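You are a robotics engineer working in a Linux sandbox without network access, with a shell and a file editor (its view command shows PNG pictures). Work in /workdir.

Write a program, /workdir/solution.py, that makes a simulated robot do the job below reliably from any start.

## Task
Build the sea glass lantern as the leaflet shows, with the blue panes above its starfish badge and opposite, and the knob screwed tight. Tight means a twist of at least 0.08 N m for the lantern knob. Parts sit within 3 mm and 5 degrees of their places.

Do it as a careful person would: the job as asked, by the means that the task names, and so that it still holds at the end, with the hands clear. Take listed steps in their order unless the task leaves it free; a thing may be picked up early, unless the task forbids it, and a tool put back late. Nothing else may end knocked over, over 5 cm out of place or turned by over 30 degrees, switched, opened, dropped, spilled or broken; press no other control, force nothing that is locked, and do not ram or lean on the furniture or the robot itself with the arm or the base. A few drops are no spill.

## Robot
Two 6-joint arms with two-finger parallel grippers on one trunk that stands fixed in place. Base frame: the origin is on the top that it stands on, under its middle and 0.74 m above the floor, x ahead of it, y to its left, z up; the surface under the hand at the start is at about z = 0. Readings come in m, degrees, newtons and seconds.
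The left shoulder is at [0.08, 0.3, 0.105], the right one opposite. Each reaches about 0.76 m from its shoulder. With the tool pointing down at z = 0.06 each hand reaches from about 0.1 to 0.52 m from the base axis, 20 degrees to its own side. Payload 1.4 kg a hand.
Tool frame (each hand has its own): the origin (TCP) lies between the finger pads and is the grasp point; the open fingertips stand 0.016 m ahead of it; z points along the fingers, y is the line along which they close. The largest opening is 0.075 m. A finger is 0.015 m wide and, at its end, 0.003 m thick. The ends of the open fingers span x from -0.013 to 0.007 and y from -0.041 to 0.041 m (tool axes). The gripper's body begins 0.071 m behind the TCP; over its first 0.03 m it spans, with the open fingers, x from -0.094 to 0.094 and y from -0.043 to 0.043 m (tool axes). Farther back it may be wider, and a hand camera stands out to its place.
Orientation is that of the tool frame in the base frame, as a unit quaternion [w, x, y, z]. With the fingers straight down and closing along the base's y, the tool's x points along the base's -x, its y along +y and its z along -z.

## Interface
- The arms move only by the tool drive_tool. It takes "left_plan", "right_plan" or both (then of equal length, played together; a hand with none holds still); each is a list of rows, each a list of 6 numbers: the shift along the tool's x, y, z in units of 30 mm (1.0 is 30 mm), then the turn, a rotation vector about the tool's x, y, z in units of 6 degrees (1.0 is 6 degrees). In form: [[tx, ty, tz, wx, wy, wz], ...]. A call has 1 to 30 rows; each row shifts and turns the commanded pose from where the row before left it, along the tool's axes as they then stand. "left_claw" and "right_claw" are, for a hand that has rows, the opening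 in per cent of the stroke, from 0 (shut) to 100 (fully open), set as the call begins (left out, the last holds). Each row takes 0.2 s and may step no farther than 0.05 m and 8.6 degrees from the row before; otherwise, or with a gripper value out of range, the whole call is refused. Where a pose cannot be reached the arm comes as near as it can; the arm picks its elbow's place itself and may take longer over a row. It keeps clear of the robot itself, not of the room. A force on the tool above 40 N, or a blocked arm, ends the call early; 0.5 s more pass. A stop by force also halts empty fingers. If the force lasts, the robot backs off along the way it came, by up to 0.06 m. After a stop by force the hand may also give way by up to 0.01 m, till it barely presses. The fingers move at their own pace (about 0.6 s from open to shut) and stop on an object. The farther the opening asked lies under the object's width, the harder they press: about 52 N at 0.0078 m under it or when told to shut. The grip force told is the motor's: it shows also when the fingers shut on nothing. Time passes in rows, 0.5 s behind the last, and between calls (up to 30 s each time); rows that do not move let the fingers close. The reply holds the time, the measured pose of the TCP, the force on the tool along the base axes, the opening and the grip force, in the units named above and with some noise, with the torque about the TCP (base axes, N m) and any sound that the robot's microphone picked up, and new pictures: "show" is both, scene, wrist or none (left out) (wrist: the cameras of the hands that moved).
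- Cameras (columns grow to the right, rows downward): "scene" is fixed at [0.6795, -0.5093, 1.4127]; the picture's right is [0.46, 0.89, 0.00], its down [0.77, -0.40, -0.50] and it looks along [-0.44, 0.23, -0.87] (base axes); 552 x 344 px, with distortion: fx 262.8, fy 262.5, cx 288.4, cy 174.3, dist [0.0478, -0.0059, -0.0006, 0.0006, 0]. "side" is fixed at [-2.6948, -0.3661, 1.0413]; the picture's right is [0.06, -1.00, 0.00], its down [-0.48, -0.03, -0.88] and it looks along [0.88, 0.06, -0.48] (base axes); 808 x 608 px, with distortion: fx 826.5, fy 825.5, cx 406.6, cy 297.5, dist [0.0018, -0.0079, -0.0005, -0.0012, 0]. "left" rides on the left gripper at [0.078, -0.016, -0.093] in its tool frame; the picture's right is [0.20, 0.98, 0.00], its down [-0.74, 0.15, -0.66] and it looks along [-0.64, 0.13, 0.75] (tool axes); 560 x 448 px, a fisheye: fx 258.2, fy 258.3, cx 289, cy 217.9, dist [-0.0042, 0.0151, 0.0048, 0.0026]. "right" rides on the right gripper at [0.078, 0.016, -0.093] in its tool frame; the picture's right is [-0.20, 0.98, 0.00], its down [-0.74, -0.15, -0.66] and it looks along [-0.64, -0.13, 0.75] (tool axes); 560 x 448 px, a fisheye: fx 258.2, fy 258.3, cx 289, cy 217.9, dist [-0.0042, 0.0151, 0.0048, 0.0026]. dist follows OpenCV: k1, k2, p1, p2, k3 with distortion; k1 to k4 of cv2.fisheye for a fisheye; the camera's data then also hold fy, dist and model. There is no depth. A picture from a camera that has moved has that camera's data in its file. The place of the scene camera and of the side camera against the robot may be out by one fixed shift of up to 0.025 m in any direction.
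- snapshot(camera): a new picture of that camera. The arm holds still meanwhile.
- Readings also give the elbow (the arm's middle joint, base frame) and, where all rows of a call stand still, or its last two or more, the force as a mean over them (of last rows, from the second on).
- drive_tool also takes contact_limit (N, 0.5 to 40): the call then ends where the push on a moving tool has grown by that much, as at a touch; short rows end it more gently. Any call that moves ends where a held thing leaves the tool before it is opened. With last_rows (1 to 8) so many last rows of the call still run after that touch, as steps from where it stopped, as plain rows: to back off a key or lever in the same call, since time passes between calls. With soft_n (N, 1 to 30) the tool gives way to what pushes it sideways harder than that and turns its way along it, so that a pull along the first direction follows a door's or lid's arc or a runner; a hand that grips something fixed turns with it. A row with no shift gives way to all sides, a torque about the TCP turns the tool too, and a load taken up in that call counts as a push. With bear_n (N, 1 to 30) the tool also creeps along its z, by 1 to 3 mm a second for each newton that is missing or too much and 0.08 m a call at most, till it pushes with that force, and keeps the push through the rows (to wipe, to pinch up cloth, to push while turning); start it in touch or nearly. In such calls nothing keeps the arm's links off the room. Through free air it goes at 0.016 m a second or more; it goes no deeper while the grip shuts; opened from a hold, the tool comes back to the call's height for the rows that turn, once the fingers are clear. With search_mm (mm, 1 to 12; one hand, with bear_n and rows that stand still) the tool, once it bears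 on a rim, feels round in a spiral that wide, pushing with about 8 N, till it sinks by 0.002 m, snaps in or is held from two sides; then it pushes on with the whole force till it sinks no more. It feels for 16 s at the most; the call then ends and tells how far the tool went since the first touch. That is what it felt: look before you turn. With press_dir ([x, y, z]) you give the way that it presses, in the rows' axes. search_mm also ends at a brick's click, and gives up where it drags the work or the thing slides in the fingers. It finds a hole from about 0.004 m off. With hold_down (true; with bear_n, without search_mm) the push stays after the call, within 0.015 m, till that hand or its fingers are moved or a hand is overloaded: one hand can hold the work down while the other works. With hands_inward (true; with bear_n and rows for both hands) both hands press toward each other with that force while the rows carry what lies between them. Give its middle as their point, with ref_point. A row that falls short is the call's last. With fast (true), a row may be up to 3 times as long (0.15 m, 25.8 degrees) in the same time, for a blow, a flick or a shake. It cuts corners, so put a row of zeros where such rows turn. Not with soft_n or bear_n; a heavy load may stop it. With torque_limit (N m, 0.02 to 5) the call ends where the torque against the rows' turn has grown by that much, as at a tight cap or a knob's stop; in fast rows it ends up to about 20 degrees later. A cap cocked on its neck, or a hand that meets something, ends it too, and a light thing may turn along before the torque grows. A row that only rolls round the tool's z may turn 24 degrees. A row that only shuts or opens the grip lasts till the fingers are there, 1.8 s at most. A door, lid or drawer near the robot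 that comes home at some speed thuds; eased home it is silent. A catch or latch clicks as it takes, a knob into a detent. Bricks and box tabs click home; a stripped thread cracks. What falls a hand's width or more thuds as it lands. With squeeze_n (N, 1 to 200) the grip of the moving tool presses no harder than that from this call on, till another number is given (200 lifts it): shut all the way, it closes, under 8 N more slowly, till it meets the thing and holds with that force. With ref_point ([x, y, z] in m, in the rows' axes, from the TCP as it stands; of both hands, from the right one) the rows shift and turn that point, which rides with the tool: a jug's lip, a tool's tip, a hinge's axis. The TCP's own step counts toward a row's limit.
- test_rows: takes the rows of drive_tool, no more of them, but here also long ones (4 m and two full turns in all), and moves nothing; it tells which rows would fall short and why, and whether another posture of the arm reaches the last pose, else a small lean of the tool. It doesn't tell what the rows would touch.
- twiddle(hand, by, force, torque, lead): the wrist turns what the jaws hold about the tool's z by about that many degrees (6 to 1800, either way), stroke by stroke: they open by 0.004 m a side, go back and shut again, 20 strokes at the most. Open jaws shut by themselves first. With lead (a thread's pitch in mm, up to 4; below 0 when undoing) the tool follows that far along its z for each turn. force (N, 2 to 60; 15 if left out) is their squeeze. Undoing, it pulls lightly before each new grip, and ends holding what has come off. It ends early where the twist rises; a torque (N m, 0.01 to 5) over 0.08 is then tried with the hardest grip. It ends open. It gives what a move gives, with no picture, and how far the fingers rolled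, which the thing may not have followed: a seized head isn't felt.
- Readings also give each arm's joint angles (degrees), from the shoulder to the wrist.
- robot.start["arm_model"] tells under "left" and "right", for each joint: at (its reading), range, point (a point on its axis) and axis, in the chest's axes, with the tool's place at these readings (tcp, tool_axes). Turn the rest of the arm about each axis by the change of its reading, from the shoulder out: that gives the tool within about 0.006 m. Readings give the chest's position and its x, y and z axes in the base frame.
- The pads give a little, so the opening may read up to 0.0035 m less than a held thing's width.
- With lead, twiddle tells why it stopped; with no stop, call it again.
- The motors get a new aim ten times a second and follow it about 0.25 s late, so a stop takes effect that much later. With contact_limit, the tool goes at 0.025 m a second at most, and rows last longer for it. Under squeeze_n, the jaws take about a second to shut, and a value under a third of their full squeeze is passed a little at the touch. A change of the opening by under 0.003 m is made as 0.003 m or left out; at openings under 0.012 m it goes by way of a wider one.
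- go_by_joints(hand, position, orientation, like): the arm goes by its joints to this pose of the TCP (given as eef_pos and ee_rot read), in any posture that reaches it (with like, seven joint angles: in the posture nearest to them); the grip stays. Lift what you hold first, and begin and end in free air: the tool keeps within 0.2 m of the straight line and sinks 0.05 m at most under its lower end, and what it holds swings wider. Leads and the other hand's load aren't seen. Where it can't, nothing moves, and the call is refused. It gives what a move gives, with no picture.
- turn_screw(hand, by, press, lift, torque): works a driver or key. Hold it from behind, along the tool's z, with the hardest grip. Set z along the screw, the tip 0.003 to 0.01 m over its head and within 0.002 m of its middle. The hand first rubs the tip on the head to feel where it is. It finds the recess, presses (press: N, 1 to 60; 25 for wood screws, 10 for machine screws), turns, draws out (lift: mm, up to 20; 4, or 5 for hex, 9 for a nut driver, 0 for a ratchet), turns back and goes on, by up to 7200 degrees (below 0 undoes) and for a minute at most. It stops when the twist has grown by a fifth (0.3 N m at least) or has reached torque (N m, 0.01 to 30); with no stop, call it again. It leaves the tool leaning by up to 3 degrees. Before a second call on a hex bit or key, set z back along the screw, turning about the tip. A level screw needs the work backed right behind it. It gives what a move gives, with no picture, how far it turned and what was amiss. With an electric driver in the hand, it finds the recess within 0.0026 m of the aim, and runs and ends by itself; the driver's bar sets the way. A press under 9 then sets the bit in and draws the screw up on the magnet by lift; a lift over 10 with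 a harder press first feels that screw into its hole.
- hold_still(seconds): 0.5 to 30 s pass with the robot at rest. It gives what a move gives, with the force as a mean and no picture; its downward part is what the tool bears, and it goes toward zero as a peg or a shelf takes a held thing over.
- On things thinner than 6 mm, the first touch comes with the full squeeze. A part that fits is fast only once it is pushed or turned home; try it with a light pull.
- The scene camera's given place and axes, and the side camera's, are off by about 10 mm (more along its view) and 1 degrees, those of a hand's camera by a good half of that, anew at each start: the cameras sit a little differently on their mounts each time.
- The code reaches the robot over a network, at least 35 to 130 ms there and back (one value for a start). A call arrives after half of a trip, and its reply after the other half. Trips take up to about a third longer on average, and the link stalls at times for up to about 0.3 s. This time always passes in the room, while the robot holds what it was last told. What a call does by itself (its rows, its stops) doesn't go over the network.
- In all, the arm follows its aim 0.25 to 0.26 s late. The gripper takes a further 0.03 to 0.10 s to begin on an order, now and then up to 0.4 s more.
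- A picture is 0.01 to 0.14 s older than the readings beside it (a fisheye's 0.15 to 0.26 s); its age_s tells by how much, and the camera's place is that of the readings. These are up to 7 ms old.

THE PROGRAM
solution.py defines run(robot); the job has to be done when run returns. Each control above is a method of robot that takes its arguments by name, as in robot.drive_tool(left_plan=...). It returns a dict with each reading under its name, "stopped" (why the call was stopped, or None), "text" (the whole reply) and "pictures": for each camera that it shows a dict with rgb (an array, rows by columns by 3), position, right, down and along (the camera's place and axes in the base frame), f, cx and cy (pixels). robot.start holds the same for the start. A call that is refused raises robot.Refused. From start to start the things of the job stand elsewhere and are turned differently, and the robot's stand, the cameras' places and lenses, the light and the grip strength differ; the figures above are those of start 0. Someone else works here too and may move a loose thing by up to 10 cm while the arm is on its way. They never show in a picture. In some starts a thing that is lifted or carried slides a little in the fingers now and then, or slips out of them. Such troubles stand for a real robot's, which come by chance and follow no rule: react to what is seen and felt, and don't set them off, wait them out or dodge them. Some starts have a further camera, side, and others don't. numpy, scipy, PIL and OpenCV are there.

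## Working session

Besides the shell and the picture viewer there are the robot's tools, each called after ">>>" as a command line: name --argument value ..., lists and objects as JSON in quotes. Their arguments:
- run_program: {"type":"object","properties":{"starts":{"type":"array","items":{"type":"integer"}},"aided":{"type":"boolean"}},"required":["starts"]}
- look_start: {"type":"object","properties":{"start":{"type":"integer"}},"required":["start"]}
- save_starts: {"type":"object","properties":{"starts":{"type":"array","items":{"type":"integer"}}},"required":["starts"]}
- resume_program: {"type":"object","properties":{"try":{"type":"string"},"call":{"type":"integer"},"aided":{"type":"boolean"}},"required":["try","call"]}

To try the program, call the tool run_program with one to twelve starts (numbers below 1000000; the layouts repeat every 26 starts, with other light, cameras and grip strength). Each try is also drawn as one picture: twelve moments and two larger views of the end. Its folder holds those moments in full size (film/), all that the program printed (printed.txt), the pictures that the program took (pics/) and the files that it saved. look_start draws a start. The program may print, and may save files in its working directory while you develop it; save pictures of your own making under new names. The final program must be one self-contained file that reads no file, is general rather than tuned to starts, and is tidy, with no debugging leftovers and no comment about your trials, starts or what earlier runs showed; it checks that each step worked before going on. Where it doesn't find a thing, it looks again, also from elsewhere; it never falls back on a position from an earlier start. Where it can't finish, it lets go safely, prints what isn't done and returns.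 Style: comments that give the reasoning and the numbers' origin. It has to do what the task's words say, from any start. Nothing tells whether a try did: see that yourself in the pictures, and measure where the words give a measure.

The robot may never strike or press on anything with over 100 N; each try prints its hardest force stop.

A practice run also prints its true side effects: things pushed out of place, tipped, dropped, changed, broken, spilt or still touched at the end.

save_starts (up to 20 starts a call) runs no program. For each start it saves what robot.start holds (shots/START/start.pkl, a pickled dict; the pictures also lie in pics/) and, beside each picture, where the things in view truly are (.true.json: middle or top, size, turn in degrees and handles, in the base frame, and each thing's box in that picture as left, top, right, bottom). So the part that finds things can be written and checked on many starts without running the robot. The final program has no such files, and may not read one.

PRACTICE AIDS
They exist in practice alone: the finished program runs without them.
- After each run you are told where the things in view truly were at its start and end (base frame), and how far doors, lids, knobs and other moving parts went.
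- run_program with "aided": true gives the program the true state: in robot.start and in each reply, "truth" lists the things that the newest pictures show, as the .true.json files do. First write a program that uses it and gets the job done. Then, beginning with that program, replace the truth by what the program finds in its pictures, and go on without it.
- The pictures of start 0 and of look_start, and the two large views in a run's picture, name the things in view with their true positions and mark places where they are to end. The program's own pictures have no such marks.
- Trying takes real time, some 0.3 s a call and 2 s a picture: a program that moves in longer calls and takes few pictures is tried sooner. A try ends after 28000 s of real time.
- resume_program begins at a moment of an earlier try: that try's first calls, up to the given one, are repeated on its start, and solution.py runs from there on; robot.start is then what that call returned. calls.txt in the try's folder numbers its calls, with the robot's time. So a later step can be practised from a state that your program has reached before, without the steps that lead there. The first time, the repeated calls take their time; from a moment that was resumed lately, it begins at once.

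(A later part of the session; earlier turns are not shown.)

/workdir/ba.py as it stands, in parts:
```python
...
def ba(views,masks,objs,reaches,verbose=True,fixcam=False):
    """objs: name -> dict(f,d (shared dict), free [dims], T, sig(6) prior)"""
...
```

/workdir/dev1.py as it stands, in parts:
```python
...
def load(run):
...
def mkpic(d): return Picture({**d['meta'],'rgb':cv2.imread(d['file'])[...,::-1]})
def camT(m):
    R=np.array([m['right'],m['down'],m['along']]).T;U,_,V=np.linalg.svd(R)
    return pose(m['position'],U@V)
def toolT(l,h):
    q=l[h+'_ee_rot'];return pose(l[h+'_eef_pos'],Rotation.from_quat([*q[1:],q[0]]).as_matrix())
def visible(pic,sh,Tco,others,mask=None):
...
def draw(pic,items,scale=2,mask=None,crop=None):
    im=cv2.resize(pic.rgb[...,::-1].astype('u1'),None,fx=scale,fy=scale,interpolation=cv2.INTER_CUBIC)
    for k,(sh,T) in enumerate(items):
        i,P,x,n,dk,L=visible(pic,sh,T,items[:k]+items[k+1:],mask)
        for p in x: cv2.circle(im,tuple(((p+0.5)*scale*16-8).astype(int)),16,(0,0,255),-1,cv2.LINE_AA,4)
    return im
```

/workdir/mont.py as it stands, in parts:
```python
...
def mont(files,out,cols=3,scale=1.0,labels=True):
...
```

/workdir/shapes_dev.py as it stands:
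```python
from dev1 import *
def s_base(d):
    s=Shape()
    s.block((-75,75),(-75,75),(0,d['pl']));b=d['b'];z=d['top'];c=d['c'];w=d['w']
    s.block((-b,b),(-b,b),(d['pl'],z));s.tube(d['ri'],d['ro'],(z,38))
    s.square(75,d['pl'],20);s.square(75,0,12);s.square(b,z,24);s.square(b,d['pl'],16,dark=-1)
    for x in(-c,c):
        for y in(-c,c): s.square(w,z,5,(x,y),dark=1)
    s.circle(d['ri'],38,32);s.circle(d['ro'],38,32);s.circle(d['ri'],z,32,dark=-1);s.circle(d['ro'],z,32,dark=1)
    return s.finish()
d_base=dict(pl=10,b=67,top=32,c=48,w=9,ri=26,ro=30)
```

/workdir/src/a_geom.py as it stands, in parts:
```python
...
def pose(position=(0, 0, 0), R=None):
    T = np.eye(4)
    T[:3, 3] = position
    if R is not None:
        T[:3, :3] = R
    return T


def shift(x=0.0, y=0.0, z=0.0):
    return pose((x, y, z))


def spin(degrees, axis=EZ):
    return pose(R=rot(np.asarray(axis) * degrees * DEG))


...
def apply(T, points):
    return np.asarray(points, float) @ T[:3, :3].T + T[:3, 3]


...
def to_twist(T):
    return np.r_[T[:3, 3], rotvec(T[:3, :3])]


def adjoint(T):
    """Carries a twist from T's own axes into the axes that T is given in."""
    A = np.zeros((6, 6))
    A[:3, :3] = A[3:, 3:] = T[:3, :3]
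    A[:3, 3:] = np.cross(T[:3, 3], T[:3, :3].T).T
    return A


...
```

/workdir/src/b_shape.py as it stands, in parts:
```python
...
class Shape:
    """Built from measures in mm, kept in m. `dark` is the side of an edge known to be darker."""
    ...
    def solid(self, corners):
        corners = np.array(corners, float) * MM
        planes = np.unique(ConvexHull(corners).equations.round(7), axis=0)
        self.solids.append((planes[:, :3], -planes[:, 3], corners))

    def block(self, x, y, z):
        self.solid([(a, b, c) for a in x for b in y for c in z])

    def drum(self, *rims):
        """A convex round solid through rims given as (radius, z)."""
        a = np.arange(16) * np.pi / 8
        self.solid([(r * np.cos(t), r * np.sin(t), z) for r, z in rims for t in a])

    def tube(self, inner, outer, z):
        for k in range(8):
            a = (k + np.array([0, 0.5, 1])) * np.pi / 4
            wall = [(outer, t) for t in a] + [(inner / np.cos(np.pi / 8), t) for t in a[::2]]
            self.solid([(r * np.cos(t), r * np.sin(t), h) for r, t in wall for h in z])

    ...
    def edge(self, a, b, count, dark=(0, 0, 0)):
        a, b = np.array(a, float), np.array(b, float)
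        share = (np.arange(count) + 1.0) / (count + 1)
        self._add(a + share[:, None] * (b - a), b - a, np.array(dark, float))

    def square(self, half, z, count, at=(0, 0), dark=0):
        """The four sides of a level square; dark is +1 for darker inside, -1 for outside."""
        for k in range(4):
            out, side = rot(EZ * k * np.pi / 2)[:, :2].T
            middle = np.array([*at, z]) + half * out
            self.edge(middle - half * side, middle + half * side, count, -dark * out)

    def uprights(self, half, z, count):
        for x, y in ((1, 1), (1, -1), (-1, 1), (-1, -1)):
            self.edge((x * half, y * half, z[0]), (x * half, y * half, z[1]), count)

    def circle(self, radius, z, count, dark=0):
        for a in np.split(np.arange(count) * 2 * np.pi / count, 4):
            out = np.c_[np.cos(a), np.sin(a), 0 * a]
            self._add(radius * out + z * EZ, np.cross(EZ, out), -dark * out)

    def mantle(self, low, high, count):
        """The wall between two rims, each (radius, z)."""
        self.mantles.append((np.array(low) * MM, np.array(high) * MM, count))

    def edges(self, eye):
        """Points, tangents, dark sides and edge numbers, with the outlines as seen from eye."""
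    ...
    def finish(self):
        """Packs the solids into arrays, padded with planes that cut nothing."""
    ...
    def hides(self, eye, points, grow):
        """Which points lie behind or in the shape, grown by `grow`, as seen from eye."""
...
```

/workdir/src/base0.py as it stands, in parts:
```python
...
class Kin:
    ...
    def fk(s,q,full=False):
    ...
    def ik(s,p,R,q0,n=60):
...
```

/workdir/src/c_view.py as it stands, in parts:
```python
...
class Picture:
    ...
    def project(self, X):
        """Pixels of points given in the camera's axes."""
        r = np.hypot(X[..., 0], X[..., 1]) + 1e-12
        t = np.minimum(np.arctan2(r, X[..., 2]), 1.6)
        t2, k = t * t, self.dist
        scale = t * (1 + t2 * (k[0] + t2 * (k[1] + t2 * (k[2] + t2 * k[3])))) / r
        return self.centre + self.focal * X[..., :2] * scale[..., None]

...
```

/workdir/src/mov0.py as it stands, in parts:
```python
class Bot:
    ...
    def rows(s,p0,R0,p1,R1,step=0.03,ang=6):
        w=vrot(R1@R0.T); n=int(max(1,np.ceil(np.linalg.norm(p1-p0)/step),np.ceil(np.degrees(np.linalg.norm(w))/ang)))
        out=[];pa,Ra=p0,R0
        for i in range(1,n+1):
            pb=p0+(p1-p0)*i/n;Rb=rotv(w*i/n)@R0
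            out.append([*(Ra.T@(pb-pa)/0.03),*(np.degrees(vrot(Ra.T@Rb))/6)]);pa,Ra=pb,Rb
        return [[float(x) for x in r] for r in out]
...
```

View /workdir/v/a.png

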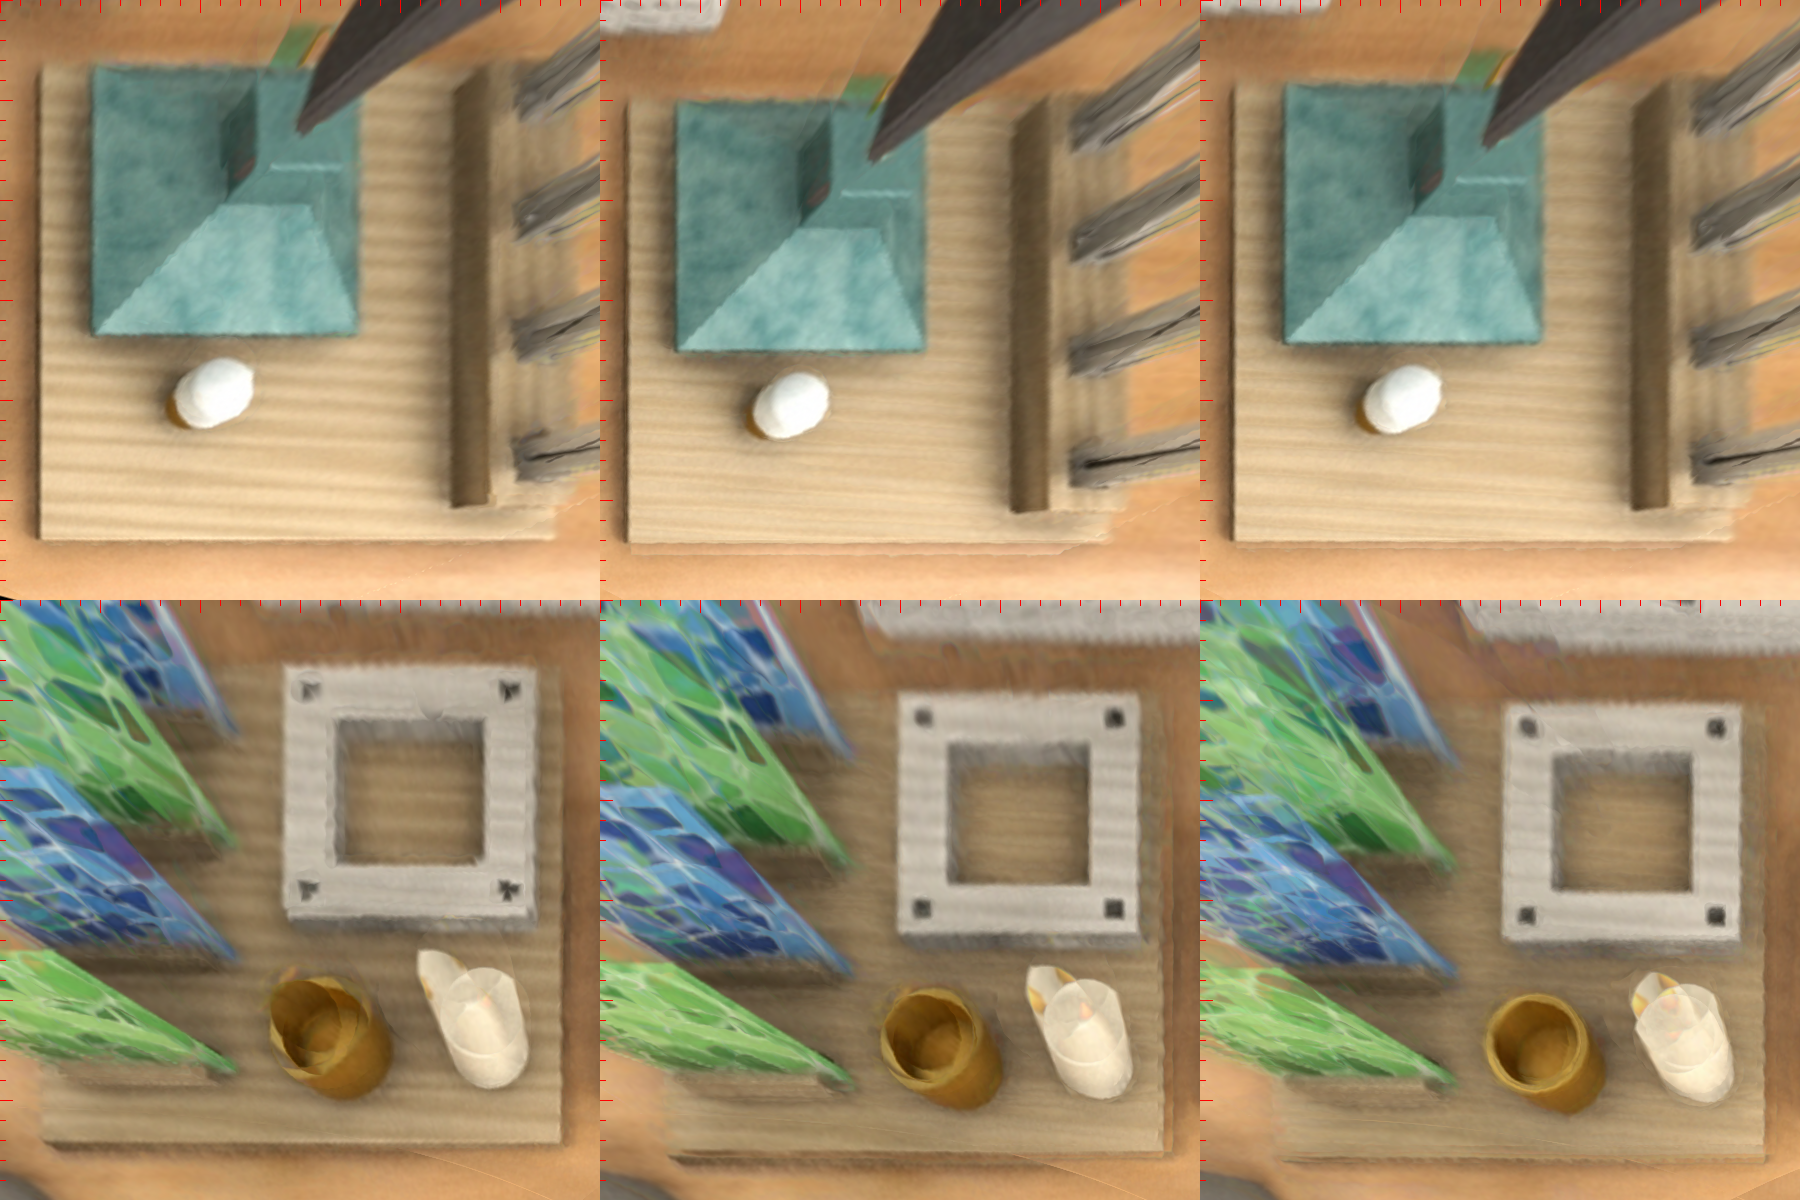

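```bash
cd /workdir; cat > t.py <<'E'
from ba import *
exec(open('src/base0.py').read())
np.set_printoptions(precision=2,suppress=True,linewidth=190)
from scipy.optimize import least_squares
views,masks=pickle.load(open('cal3.pkl','rb'))
d_base.update({'pl': 12.1, 'b': 68.13, 'top': 30.97, 'c': 48.06, 'w': 9.11, 'ri': 25.99, 'ro': 28.68})
objs={'base':dict(f=s_base,d=d_base,free=list(d_base),T=pose((0.398,-0.175,0))@spin(-45),sig=[1e-6]*6)}
if not os.path.exists('cal3b.pkl'):
    ba(views,masks,objs,[3,2,2]);pickle.dump((views,masks),open('cal3b.pkl','wb'))
for s in (1,3):
  st=pickle.load(open(f'shots/{s}/start.pkl','rb'))
  views,_=pickle.load(open(f'cal{s}b.pkl','rb'))
  for h in('right','left'):
    k=Kin(st['arm_model'][h],np.array(st['chest position']))
    V=[v for v in views if v['hand']==h];rows=[]
    for v in V:
        q=np.array(v['l'][h+'_joint angles'])[[0,1,3,4,5,6]]
        p,R,P,A=k.fk(q,True);Tr=camT(v['meta'])
        J=np.r_[np.cross(P,A).T,A.T]*DEG
        Ad=adjoint(inv(Tr));e=to_twist(inv(Tr)@v['Tc'])
        com=[(P[1]+P[2])/2,(P[2]+P[3])/2,P[4],p-0.1*R[:,2]];m=[1.4,1.0,0.7,0.9]
        tau=np.array([sum(A[j]@np.cross(c-P[j],[0,0,-9.81*mm]) for c,mm,lk in zip(com,m,[1,2,3,5]) if lk>=j) for j in range(6)])
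        qc,_=k.ik(*v['l']['cmd'][h],q);qm,_=k.ik(toolT(v['l'],h)[:3,3],toolT(v['l'],h)[:3,:3],q)
        rows.append((Ad@J,Ad,tau,qc-qm,e,q,adjoint(inv(toolT(v['l'],h))@Tr)))
    W=np.array([1e3]*3+[1/DEG*4]*3)
    for name in('off','off+he','off+he+base','off+he+g','off+he+g+bl','off+he+base+g+bl'):
        def M(r):
            J,Ad,tau,lag=r[:4];c=[J]
            if 'he' in name: c.append(np.eye(6)*[1e-3,1e-3,1e-3,DEG,DEG,DEG])
            if 'base' in name: c.append(Ad*[1e-3,1e-3,1e-3,DEG,DEG,DEG]*0.5)
            if '+g' in name: c.append((J*tau)[:,1:5])
            if 'bl' in name: c.append(J*np.tanh(lag/0.15))
            return np.hstack(c)
        A=np.vstack([M(r)*W[:,None] for r in rows]);b=np.concatenate([r[4]*W for r in rows])
        x=np.linalg.solve(A.T@A+0.05*np.eye(A.shape[1]),A.T@b)
        res=(b-A@x).reshape(-1,6)/W
        rt=np.array([r[6]@e for r,e in zip(rows,res)])
        print(s,h,name,'rms tcp mm/deg',np.sqrt((rt**2).mean(0))/[1e-3,1e-3,1e-3,DEG,DEG,DEG],'\n      ',x)
    lag=np.array([r[3] for r in rows])
    if h=='right': print('lag\n',np.percentile(lag,[5,25,40,60,75,95],axis=0))
E
time python3 t.py
```

```text
base [ 398. -175.    0.] yaw -45.0 tilt 0.0 20184 mad 0.09 {'pl': 12.43, 'b': 68.1, 'top': 31.44, 'c': 48.05, 'w': 9.15, 'ri': 25.91, 'ro': 28.76}
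1 right off rms tcp mm/deg [3.61 3.85 2.17 0.46 0.41 0.39] 
       [ 2.33 -1.28 -0.99  1.29  3.72  1.05]
1 right off+he rms tcp mm/deg [1.02 0.96 0.5  0.2  0.18 0.16] 
       [  1.38  -0.33   0.18  -0.45   3.13   2.76   0.24   4.45 -10.34  -0.57   1.7   -2.36]
1 right off+he+base rms tcp mm/deg [0.57 0.77 0.54 0.15 0.14 0.16] 
       [  0.78   0.04  -0.22  -0.13   3.02   1.44   1.15   5.07 -10.64  -0.48   1.34  -1.67  -1.65   7.78  -4.22   0.15  -0.64  -0.07]
1 right off+he+g rms tcp mm/deg [0.95 0.96 0.45 0.18 0.18 0.17] 
       [ 1.37 -0.48 -1.3  -0.38  3.12  2.72  0.27  3.51 -9.91 -0.44  1.67 -2.35  0.02  0.22  0.2   0.67]
1 right off+he+g+bl rms tcp mm/deg [0.94 0.85 0.44 0.15 0.16 0.14] 
       [ 1.45 -0.45 -1.43 -0.28  3.13  2.69  0.23  3.31 -9.72 -0.49  1.63 -2.32  0.02  0.23  0.18  0.58 -0.12  0.02  0.02 -0.01 -0.15 -0.09]
1 right off+he+base+g+bl rms tcp mm/deg [0.49 0.62 0.5  0.09 0.1  0.13] 
       [ 0.69 -0.12 -1.   -0.18  2.98  1.42  1.09  3.59 -9.9  -0.38  1.28 -1.66 -1.51  7.48 -2.43  0.19 -0.94  0.26  0.03  0.13  0.29  0.66 -0.11 -0.03 -0.03 -0.02 -0.14 -0.1 ]
lag
 [[-0.11 -0.28 -0.54 -0.73 -0.46 -0.71]
 [ 0.05 -0.12 -0.12 -0.25 -0.29 -0.53]
 [ 0.08 -0.04  0.04  0.05 -0.15 -0.39]
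 [ 0.16  0.1   0.12  0.2   0.58  0.52]
 [ 0.2   0.2   0.23  0.3   0.69  0.62]
 [ 0.3   0.53  0.47  0.64  0.96  0.83]]
1 left off rms tcp mm/deg [1.96 2.78 0.86 0.27 0.21 0.24] 
       [ 0.37  0.67  0.25 -1.11 -0.6   0.12]
1 left off+he rms tcp mm/deg [1.05 1.14 1.03 0.19 0.15 0.18] 
       [-0.1  -0.09  0.88 -0.37 -0.9   0.91 -1.7  -0.7   5.66 -0.65 -0.93  0.84]
1 left off+he+base rms tcp mm/deg [0.8  1.14 0.79 0.19 0.12 0.16] 
       [-0.06  0.45 -0.24  0.08 -1.42  0.67 -1.35 -0.27  6.08 -0.53 -0.95  0.74  0.16  1.83 -7.09  0.47 -0.65  1.09]
1 left off+he+g rms tcp mm/deg [0.87 1.06 0.99 0.17 0.16 0.19] 
       [-0.09 -0.56  2.12 -0.63 -0.92  0.91 -1.62 -0.88  5.78 -0.5  -0.89  0.87  0.04 -0.19  0.14  1.25]
1 left off+he+g+bl rms tcp mm/deg [0.79 0.88 0.99 0.12 0.12 0.13] 
       [ 0.04 -0.33  2.57 -0.61 -0.94  0.87 -1.59 -0.81  4.96 -0.44 -0.81  0.86  0.03 -0.28  0.01  0.97 -0.25  0.03  0.   -0.04 -0.13 -0.18]
1 left off+he+base+g+bl rms tcp mm/deg [0.68 0.87 0.71 0.11 0.09 0.11] 
       [-0.37  0.42  0.52  0.12 -1.63  0.67 -1.2  -0.84  5.32 -0.38 -0.7   0.71  0.05  0.07 -6.36 -0.22 -1.53  0.01  0.03 -0.12  0.02  1.06 -0.29 -0.   -0.06 -0.05 -0.13 -0.14]
3 right off rms tcp mm/deg [1.31 1.62 1.28 0.29 0.31 0.25] 
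       [ 0.71 -0.77  1.28 -0.65  0.17 -2.75]
3 right off+he rms tcp mm/deg [0.83 1.   0.79 0.21 0.18 0.17] 
       [ 0.29 -0.24  0.38  0.09 -0.02 -2.59  1.15 -2.56 -0.49 -0.49  0.46 -0.5 ]
3 right off+he+base rms tcp mm/deg [0.54 0.84 0.44 0.15 0.12 0.14] 
       [ 0.05  0.83 -0.67  0.64 -0.37 -2.14 -0.71 -2.09  0.25 -0.34  1.01 -0.96 -0.24  0.84 -7.91 -0.07 -1.56 -0.35]
3 right off+he+g rms tcp mm/deg [0.76 1.02 0.51 0.21 0.18 0.17] 
       [ 0.29 -0.49  0.61 -0.03 -0.01 -2.58  1.12 -3.16 -0.17 -0.42  0.47 -0.51  0.04 -0.07  0.43  0.24]
3 right off+he+g+bl rms tcp mm/deg [0.7  0.94 0.48 0.18 0.18 0.15] 
       [ 0.31 -0.44  0.64  0.04 -0.01 -2.61  1.12 -3.27 -0.11 -0.47  0.44 -0.49  0.04 -0.09  0.41  0.13 -0.05  0.05  0.03 -0.01 -0.14 -0.09]
3 right off+he+base+g+bl rms tcp mm/deg [0.42 0.72 0.39 0.09 0.1  0.11] 
       [-0.07  0.71 -0.94  0.48 -0.38 -2.28 -0.55 -3.31  0.79 -0.27  0.9  -0.87 -0.23  1.08 -5.69  0.   -1.82 -0.11  0.02  0.05  0.34  0.42 -0.07 -0.01 -0.01 -0.04 -0.13 -0.08]
lag
 [[-0.19 -0.42 -0.56 -0.79 -0.58 -0.55]
 [-0.03 -0.18 -0.18 -0.38 -0.28 -0.37]
 [ 0.03 -0.09 -0.03 -0.06 -0.13 -0.17]
 [ 0.15  0.04  0.13  0.41  0.53  0.48]
 [ 0.22  0.24  0.23  0.47  0.66  0.67]
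 [ 0.42  0.41  0.51  0.76  0.82  0.96]]
3 left off rms tcp mm/deg [1.3  1.92 1.32 0.32 0.33 0.19] 
       [-0.92 -0.95  1.43  0.67 -1.64 -0.67]
3 left off+he rms tcp mm/deg [0.79 0.86 0.77 0.18 0.15 0.12] 
       [-1.1   0.41  0.55  0.72 -2.49 -0.7   0.44  2.24 -5.64 -0.8   0.44  0.52]
3 left off+he+base rms tcp mm/deg [0.54 0.74 0.54 0.18 0.11 0.1 ] 
       [-1.59  0.6   0.5   0.6  -3.33 -0.63  0.52  1.07 -5.17 -0.86  0.68  0.38  1.57  6.49 -1.84  0.91 -1.35 -0.64]
3 left off+he+g rms tcp mm/deg [0.8  0.84 0.75 0.14 0.14 0.13] 
       [-1.1   0.06  0.68  0.23 -2.44 -0.67  0.53  1.42 -5.37 -0.63  0.41  0.53  0.03 -0.04  0.57  1.27]
3 left off+he+g+bl rms tcp mm/deg [0.74 0.8  0.71 0.12 0.11 0.09] 
       [-1.09  0.2   1.21  0.35 -2.44 -0.69  0.53  1.15 -5.39 -0.63  0.46  0.5   0.02 -0.14  0.51  1.02  0.01 -0.03 -0.07 -0.03 -0.09 -0.12]
3 left off+he+base+g+bl rms tcp mm/deg [0.45 0.63 0.45 0.1  0.09 0.08] 
       [-2.02  0.29  1.37  0.25 -3.35 -0.55  0.63 -0.24 -5.04 -0.69  0.73  0.36  1.21  3.53 -0.74  0.12 -2.08 -1.63  0.05 -0.14  0.67  1.34 -0.   -0.01 -0.04 -0.04 -0.1  -0.1 ]
real	0m4.486s
user	0m4.356s
sys	0m0.292s
```

```bash
cd /workdir; cat >> shapes_dev.py <<'E'
d_base.update({'pl': 12.1, 'b': 68.1, 'top': 31.2, 'c': 48.05, 'w': 9.13, 'ri': 25.95, 'ro': 28.7,'rt':38})
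def s_base(d):
    s=Shape()
    s.block((-75,75),(-75,75),(0,d['pl']));b=d['b'];z=d['top'];c=d['c'];w=d['w'];rt=d['rt']
    s.block((-b,b),(-b,b),(d['pl'],z));s.tube(d['ri'],d['ro'],(z,rt))
    s.square(75,d['pl'],20);s.square(75,0,12);s.square(b,z,24);s.square(b,d['pl'],16,dark=-1)
    for x in(-c,c):
        for y in(-c,c): s.square(w,z,5,(x,y),dark=1)
    s.circle(d['ri'],rt,32);s.circle(d['ro'],rt,32);s.circle(d['ri'],z,32,dark=-1);s.circle(d['ro'],z,32,dark=1)
    return s.finish()
def rect(s,x,y,z,n):
    s.edge((x[0],y[0],z),(x[1],y[0],z),n[0]);s.edge((x[0],y[1],z),(x[1],y[1],z),n[0])
    s.edge((x[0],y[0],z),(x[0],y[1],z),n[1]);s.edge((x[1],y[0],z),(x[1],y[1],z),n[1])
d_pb=dict(x0=76,x1=116,y=104,t=8)
def s_pb(d):
    s=Shape();s.block((-130,130),(-120,120),(0,d['t']));rect(s,(-130,130),(-120,120),d['t'],(24,24));rect(s,(-130,130),(-120,120),0,(12,12))
    x=(d['x0'],d['x1']);y=(-d['y'],d['y']);s.block(x,y,(8,24));rect(s,x,y,24,(4,20));rect(s,x,y,d['t'],(4,20))
    return s.finish()
d_nb=dict(x0=-112,x1=-38,w=6,t=8)
def s_nb(d):
    s=Shape();s.block((-130,130),(-120,120),(0,d['t']));rect(s,(-130,130),(-120,120),d['t'],(24,24));rect(s,(-130,130),(-120,120),0,(12,12))
    for y in(-84,-28,28,84):
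        s.block((d['x0'],d['x1']),(y-d['w'],y+d['w']),(8,22))
    return s.finish()
d_post=dict(h=9,g=2.5,top=112,pr=3.5,tip=122)
def s_post(d):
    s=Shape();h=d['h'];g=d['g'];t=d['top'];s.block((-h,h),(-h,h),(0,t));s.drum((d['pr'],t),(d['pr'],t+4),(1.5,d['tip']))
    s.uprights(h,(0,t),18)
    for k in range(4):
        o,a=rot(EZ*k*np.pi/2)[:,:2].T
        for e in(-1,1):
            s.edge(h*o+e*g*a+18*EZ,h*o+e*g*a+(t-8)*EZ,14,-e*a)
            s.edge(h*o+e*4*a+t*EZ,h*o+e*h*a+t*EZ,2)
    s.mantle((d['pr'],t),(d['pr'],t+5),3)
    return s.finish()
d_pane=dict(x=42.5,y=2,h=94)
def s_pane(d):
    s=Shape();x,y,h=d['x'],d['y'],d['h'];s.block((-x,x),(-y,y),(0,h))
    for b in(-y,y):
        s.edge((-x,b,h),(x,b,h),16);s.edge((-x,b,0),(x,b,0),16)
        for a in(-x,x): s.edge((a,b,0),(a,b,h),16)
    return s.finish()
d_frame=dict(o=60,i=35,c=48,w=4.5,h=10)
def s_frame(d):
    s=Shape();o,i,c,h=d['o'],d['i'],d['c'],d['h']
    for e in(-1,1): s.block((-o,o),(e*i,e*o),(0,h));s.block((e*i,e*o),(-i,i),(0,h))
    s.square(o,h,20);s.square(i,h,14);s.square(o,0,14);s.square(i,0,10)
    for x in(-c,c):
        for y in(-c,c): s.square(d['w'],h,3,(x,y),dark=1)
    return s.finish()
d_roof=dict(e=64,z0=6,z1=8,n=20,z2=36,c=16,z3=50,r=2.5,tip=61)
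def s_roof(d):
    s=Shape();e,n,c=d['e'],d['n'],d['c']
    s.solid([(x*a,y*a,z) for x in(-1,1) for y in(-1,1) for a,z in((e,d['z0']),(e,d['z1']),(n,d['z2']))])
    s.block((-c,c),(-c,c),(d['z2'],d['z3']));s.drum((d['r'],d['z3']),(d['r'],d['tip']))
    s.square(e,d['z0'],20);s.square(e,d['z1'],20);s.square(c,d['z3'],8);s.square(c,d['z2'],8);s.uprights(c,(d['z2'],d['z3']),4)
    for x in(-1,1):
        for y in(-1,1): s.edge((x*e,y*e,d['z1']),(x*n,y*n,d['z2']),12)
    s.mantle((d['r'],d['z3']),(d['r'],d['tip']),4)
    return s.finish()
d_holder=dict(o=25,i=20,h=22,f=4)
def s_holder(d):
    s=Shape();s.tube(d['i'],d['o'],(0,d['h']));s.drum((d['o'],0),(d['o'],d['f']))
    s.circle(d['o'],d['h'],40);s.circle(d['i'],d['h'],32);s.circle(d['o'],0,32);s.circle(d['i'],d['f'],24);s.mantle((d['o'],0),(d['o'],d['h']),6)
    return s.finish()
d_candle=dict(r=19,h=44)
def s_candle(d):
    s=Shape();s.drum((d['r'],0),(d['r'],d['h']));s.drum((2,d['h']),(4,d['h']+6),(1,58))
    s.circle(d['r'],d['h'],32);s.circle(d['r'],0,32);s.mantle((d['r'],0),(d['r'],d['h']),10)
    return s.finish()
d_knob=dict(c=10,z1=10,r=14,z2=25,t=9,h=31)
def s_knob(d):
    s=Shape();s.drum((d['c'],0),(d['c'],d['z1']));s.drum((d['r'],d['z1']),(d['r'],d['z2']),(d['t'],d['h']))
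    s.circle(d['c'],0,20);s.circle(d['r'],d['z1'],24);s.circle(d['r'],d['z2'],24);s.circle(d['t'],d['h'],16)
    s.mantle((d['c'],0),(d['c'],d['z1']),3);s.mantle((d['r'],d['z1']),(d['r'],d['z2']),5);s.mantle((d['r'],d['z2']),(d['t'],d['h']),2)
    return s.finish()
def truth(s):
    th={}
    for f in glob.glob(f'/workdir/shots/{s}/pics/*.true.json'):
        for t in json.load(open(f))['things']: th[(t['name'],tuple(t['centre']))]=t
    return list(th.values())
KIND={'lantern base':(s_base,d_base),'lantern post board':(s_pb,d_pb),'lantern pane board':(s_nb,d_nb),'lantern post':(s_post,d_post),'blue mosaic pane':(s_pane,d_pane),'green mosaic pane':(s_pane,d_pane),'lantern top frame':(s_frame,d_frame),'lantern roof':(s_roof,d_roof),'brass candle holder':(s_holder,d_holder),'battery candle':(s_candle,d_candle),'lantern knob':(s_knob,d_knob)}
def world(s,tag=None):
    objs={}
    for k,t in enumerate(truth(s)):
        if t['tilt'] or t['name'] not in KIND: continue
        f,d=KIND[t['name']]
        z=0 if 'base' in t['name'] or 'board' in t['name'] else 0.008
        objs[f'{t["name"].split()[-1]}{k}_{s}']=dict(f=f,d=d,free=[],T=pose((*t['centre'][:2],z))@spin(t['yaw']),sig=[1e-3,1e-3,1e-5,1e-4,1e-4,0.01],set=tag)
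        if f is s_base: objs[list(objs)[-1]]['sig']=[1e-6]*6
    return objs
E
cat > t.py <<'E'
from ba import *
views,masks=pickle.load(open('cal1b.pkl','rb'))
objs=world(1)
ba(views,masks,objs,[4,3],False)
for o in objs.values(): o['free']=[k for k in o['d'] if k not in('tip',) and not(o['f'] is s_nb and k!='t')]
ba(views,masks,objs,[4,3,3,2,2])
pickle.dump((views,masks,{k:(o['T'],o['d']) for k,o in objs.items()}),open('cal1c.pkl','wb'))
def crop(name,k=0,size=70,h=0.03):
    T=[o['T'] for n,o in objs.items() if n.startswith(name)][0]@shift(z=h);c=[]
    for v in views:
        pic=mkpic(v);X=(inv(v['Tc'])@T)[:3,3];x=pic.project(X)
        if pic.at(cv2.erode(masks[v['hand']]*pic.valid,np.ones((31,31))),x[None])[0]: c.append((np.linalg.norm(X),x,v))
    c.sort(key=lambda a:a[0]);_,x,v=c[k];pic=mkpic(v)
    im=draw(pic,[(o['f'](o['d']),inv(v['Tc'])@o['T']) for o in objs.values()],4,masks[v['hand']]*pic.valid)
    return cv2.getRectSubPix(im,(460,460),tuple(x*4))
mont([crop(n,k) for n,k in(('roof',0),('roof',5),('knob',0),('knob',4),('post',0),('holder',0),('candle',0),('pane',0))],'v/a.png',4)
E
time python3 t.py
```

```text
post0_1 [ 586.4 -454.2    8. ] yaw -45.1 tilt 0.0 480 mad 0.09 {'h': 9.09, 'g': 2.16, 'top': 112.41, 'pr': 4.07}
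post1_1 [ 625.7 -414.7    8. ] yaw -45.1 tilt 0.0 125 mad 0.15 {'h': 9.09, 'g': 2.16, 'top': 112.41, 'pr': 4.07}
post2_1 [ 666. -375.    8.] yaw -45.0 tilt 0.0 1 mad nan {'h': 9.09, 'g': 2.16, 'top': 112.41, 'pr': 4.07}
post3_1 [ 705.9 -335.4    8. ] yaw -45.1 tilt 0.0 122 mad 0.08 {'h': 9.09, 'g': 2.16, 'top': 112.41, 'pr': 4.07}
pane4_1 [254.  122.4   8. ] yaw -42.5 tilt 0.0 693 mad 0.11 {'x': 41.37, 'y': 1.83, 'h': 92.56}
pane5_1 [137.6   0.5   8. ] yaw -44.2 tilt 0.0 576 mad 0.09 {'x': 41.37, 'y': 1.83, 'h': 92.56}
pane6_1 [215.9  81.4   8. ] yaw -44.5 tilt 0.0 659 mad 0.08 {'x': 41.37, 'y': 1.83, 'h': 92.56}
pane7_1 [176.6  41.    8. ] yaw -44.2 tilt 0.0 672 mad 0.11 {'x': 41.37, 'y': 1.83, 'h': 92.56}
holder8_1 [212.3 -59.3   8. ] yaw -44.0 tilt 0.0 2127 mad 0.10 {'o': 25.03, 'i': 20.34, 'h': 20.95, 'f': 2.08}
candle9_1 [ 264.8 -110.6    8. ] yaw -44.0 tilt 0.0 2525 mad 0.18 {'r': 18.83, 'h': 39.71}
frame10_1 [322.    1.8   8. ] yaw -44.1 tilt 0.0 8245 mad 0.08 {'o': 60.24, 'i': 36.08, 'c': 48.19, 'w': 4.61, 'h': 8.78}
roof11_1 [ 576.2 -265.6    8. ] yaw -45.0 tilt 0.0 3724 mad 0.20 {'e': 64.17, 'z0': 10.34, 'z1': 10.35, 'n': 12.33, 'z2': 34.28, 'c': 17.58, 'z3': 50.97, 'r': 2.73}
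knob12_1 [ 499.7 -325.     8. ] yaw -1.0 tilt 0.0 1809 mad 0.14 {'c': 10.51, 'z1': 11.61, 'r': 13.52, 'z2': 25.22, 't': 9.13, 'h': 28.92}
base13_1 [ 398. -175.    0.] yaw -45.0 tilt 0.0 20205 mad 0.11 {'pl': 13.0, 'b': 68.17, 'top': 30.91, 'c': 48.08, 'w': 9.11, 'ri': 25.91, 'ro': 28.8, 'rt': 37.32}
board14_1 [ 578.3 -327.2   -0. ] yaw -45.1 tilt 0.0 1553 mad 0.23 {'x0': 75.21, 'x1': 113.96, 'y': 104.32, 't': 7.39}
board15_1 [248.9   9.7  -0. ] yaw -44.1 tilt 0.0 2011 mad 0.14 {'t': 6.38}
numpy/_core/fromnumeric.py:3860: RuntimeWarning: Mean of empty slice.
  return _methods._mean(a, axis=axis, dtype=dtype,
numpy/_core/_methods.py:144: RuntimeWarning: invalid value encountered in scalar divide
  ret = ret.dtype.type(ret / rcount)

real	0m24.128s
user	0m23.192s
sys	0m1.111s
```

View /workdir/v/a.png

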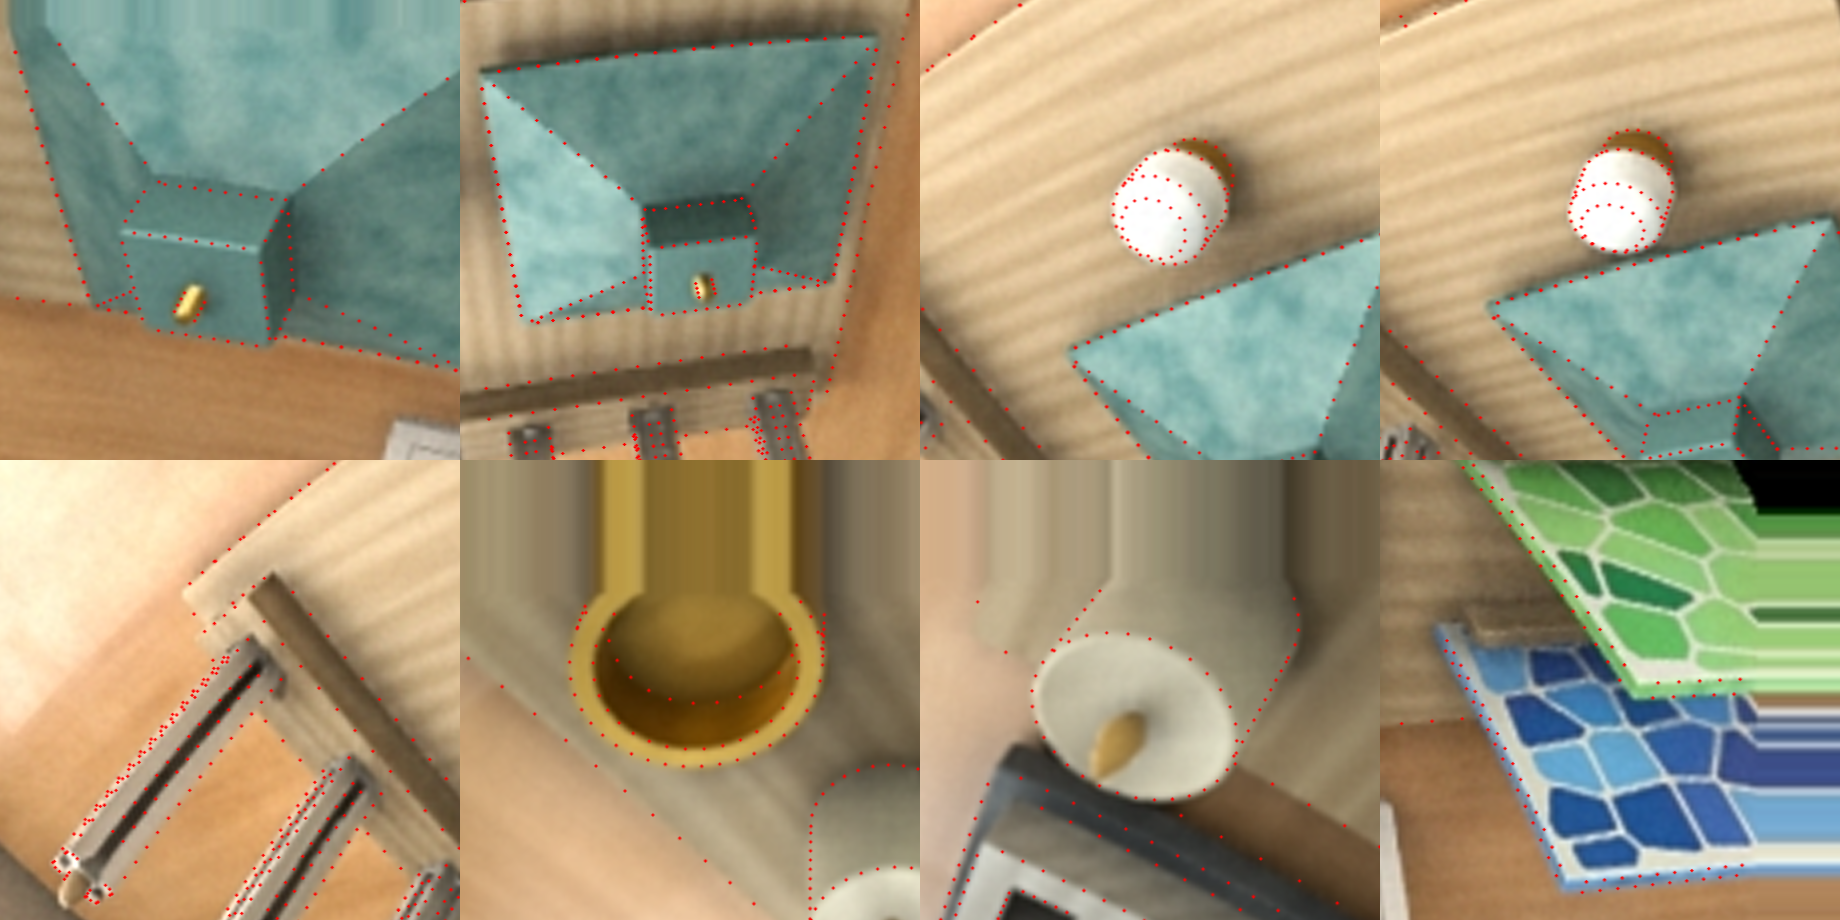

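```bash
cd /workdir; cat > t.py <<'E'
from ba import *
views,masks,O=pickle.load(open('cal1c.pkl','rb'))
sh=s_post(d_post)
for v in views[:40:8]:
    T=inv(v['Tc'])@O['post0_1'][0];eye=inv(T)[:3,3];P,Tn,Dk,L=sh.edges(eye);pic=mkpic(v)
    X=apply(T,P);x=pic.project(X)
    print(eye,len(P),sh.hides(eye,P,-0.00015).sum(),(pic.at(masks[v['hand']]*pic.valid,x)>0).sum(),len(visible(pic,sh,T,[],masks[v['hand']]*pic.valid)[0]))
cv2.imwrite('v/a.png',np.hstack([masks['right']*255,masks['left']*255,pic.valid*255]))
E
python3 t.py
```

```text
[-0.3974 -0.1425  0.2628] 206 75 193 120
[-0.5006 -0.0172  0.2507] 206 74 206 124
[-0.3836 -0.1478  0.254 ] 206 75 206 131
[-0.3059 -0.1263  0.2424] 206 76 0 0
[-0.5641  0.0256  0.2638] 206 74 75 46
```

View /workdir/v/a.png

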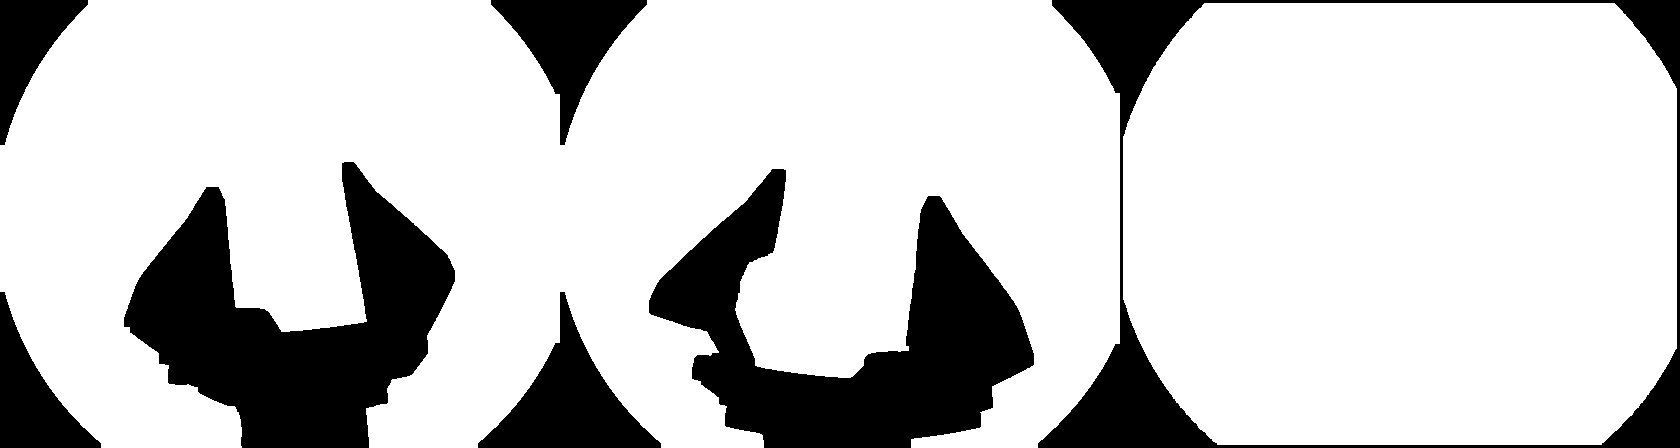

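```bash
cd /workdir; cat > t.py <<'E'
from ba import *
views,masks,O=pickle.load(open('cal1c.pkl','rb'))
objs=world(1)
sh=s_post(d_post)
v=min(views,key=lambda v:np.linalg.norm(v['Tc'][:3,3]-O['post0_1'][0][:3,3]))
for v in views:
  T=inv(v['Tc'])@O['post0_1'][0];eye=inv(T)[:3,3];P,Tn,Dk,L=sh.edges(eye);pic=mkpic(v);X=apply(T,P)
  if np.linalg.norm(eye)<0.40:
    print(eye,sh.hides(eye,P,-0.00015).sum(),len(visible(pic,sh,T,[],masks[v['hand']]*pic.valid)[0]),[(k,n) for k,o in objs.items() for Ti in [inv(inv(v['Tc'])@O[k][0])] for n in [o['f'](O[k][1]).hides(Ti[:3,3],apply(Ti,X),0.0005).sum()] if n])
E
python3 t.py
```

```text
[-0.3233 -0.0419  0.2308] 74 132 [('post0_1', np.int64(206)), ('board14_1', np.int64(8))]
[-0.2794 -0.0162  0.2467] 74 0 [('post0_1', np.int64(206)), ('board14_1', np.int64(8))]
[-0.2879 -0.0155  0.2516] 74 0 [('post0_1', np.int64(206)), ('board14_1', np.int64(8))]
[-0.237  -0.0679  0.2109] 75 0 [('post0_1', np.int64(206)), ('board14_1', np.int64(8))]
[-0.2777 -0.1166  0.1947] 76 0 [('post0_1', np.int64(206)), ('board14_1', np.int64(8))]
```

```bash
cd /workdir; cat > t.py <<'E'
from ba import *
views,masks,O=pickle.load(open('cal1c.pkl','rb'))
objs=world(1)
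v=[v for v in views if abs(inv(inv(v['Tc'])@O['post0_1'][0])[0,3]+0.3233)<1e-3][0]
pic=mkpic(v)
items=[(o['f'](O[k][1]),inv(v['Tc'])@O[k][0]) for k,o in objs.items()]
im=draw(pic,items,3,masks[v['hand']]*pic.valid)
print([len(visible(pic,*items[k],items[:k]+items[k+1:])[0]) for k in range(4)])
cv2.imwrite('v/a.png',im[:800,:1000])
E
python3 t.py
```

```text
[126, 125, 124, 123]
```

View /workdir/v/a.png

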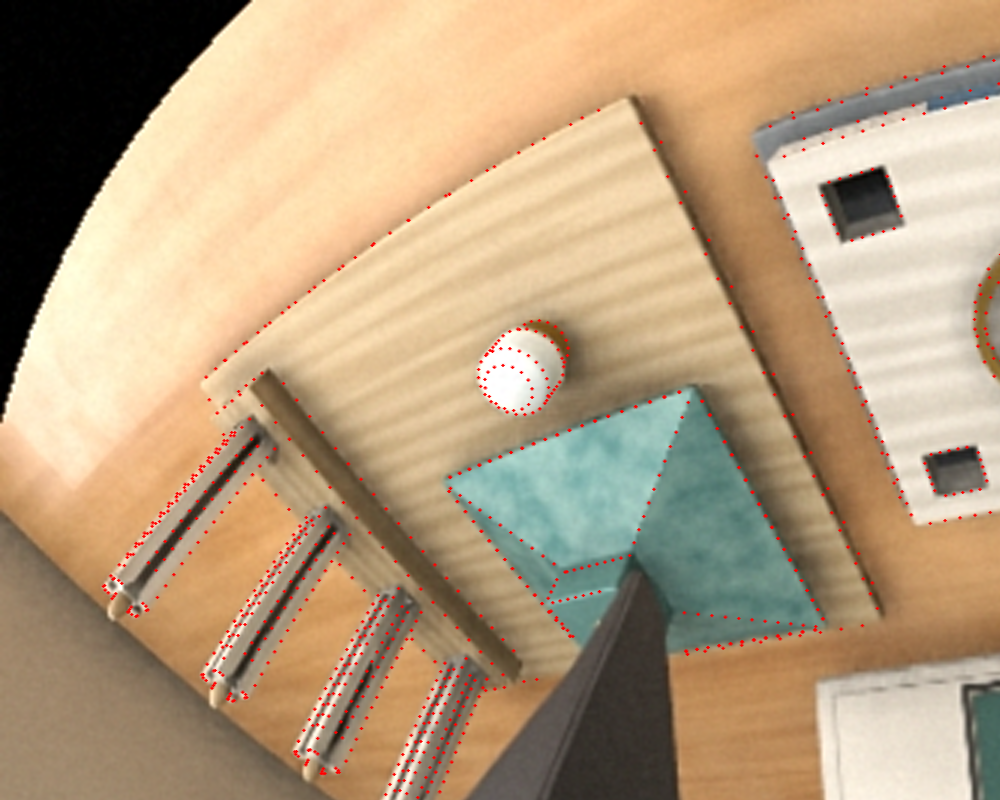

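```bash
cd /workdir; cat > t.py <<'E'
from ba import *
D=load('runs/005_start3')
def up(d,box,s):
    im=cv2.imread(d['file'])[box[1]:box[3],box[0]:box[2]].astype('f4')
    im=(255*(im/255)**0.6).astype('u1');im=cv2.resize(im,None,fx=s,fy=s,interpolation=cv2.INTER_CUBIC)
    for x in range(0,560,20):
        X=int((x-box[0]+.5)*s);cv2.line(im,(X,0),(X,8),(0,0,255));cv2.putText(im,str(x),(X-12,20),0,0.35,(0,0,255))
        Y=int((x-box[1]+.5)*s);cv2.line(im,(0,Y),(8,Y),(0,0,255));cv2.putText(im,str(x),(10,Y+4),0,0.35,(0,0,255))
    return im
print([d['l']['right_grip_width'] for d in D[:7]])
mont([up(D[0],(100,160,500,448),2.4),up(D[3],(100,160,500,448),2.4),up(D[5],(100,160,500,448),2.4)]+[cv2.resize(cv2.rotate((255*(cv2.imread(load('runs/005_start1')[k]['file'])[100:330,190:400]/255)**0.5).astype('u1'),cv2.ROTATE_180),None,fx=3,fy=3,interpolation=cv2.INTER_CUBIC) for k in(-7,)],'v/a.png',2)
E
python3 t.py
```

```text
[0.0749, 0.06, 0.0448, 0.03, 0.0148, 0.0, 0.0749]
```

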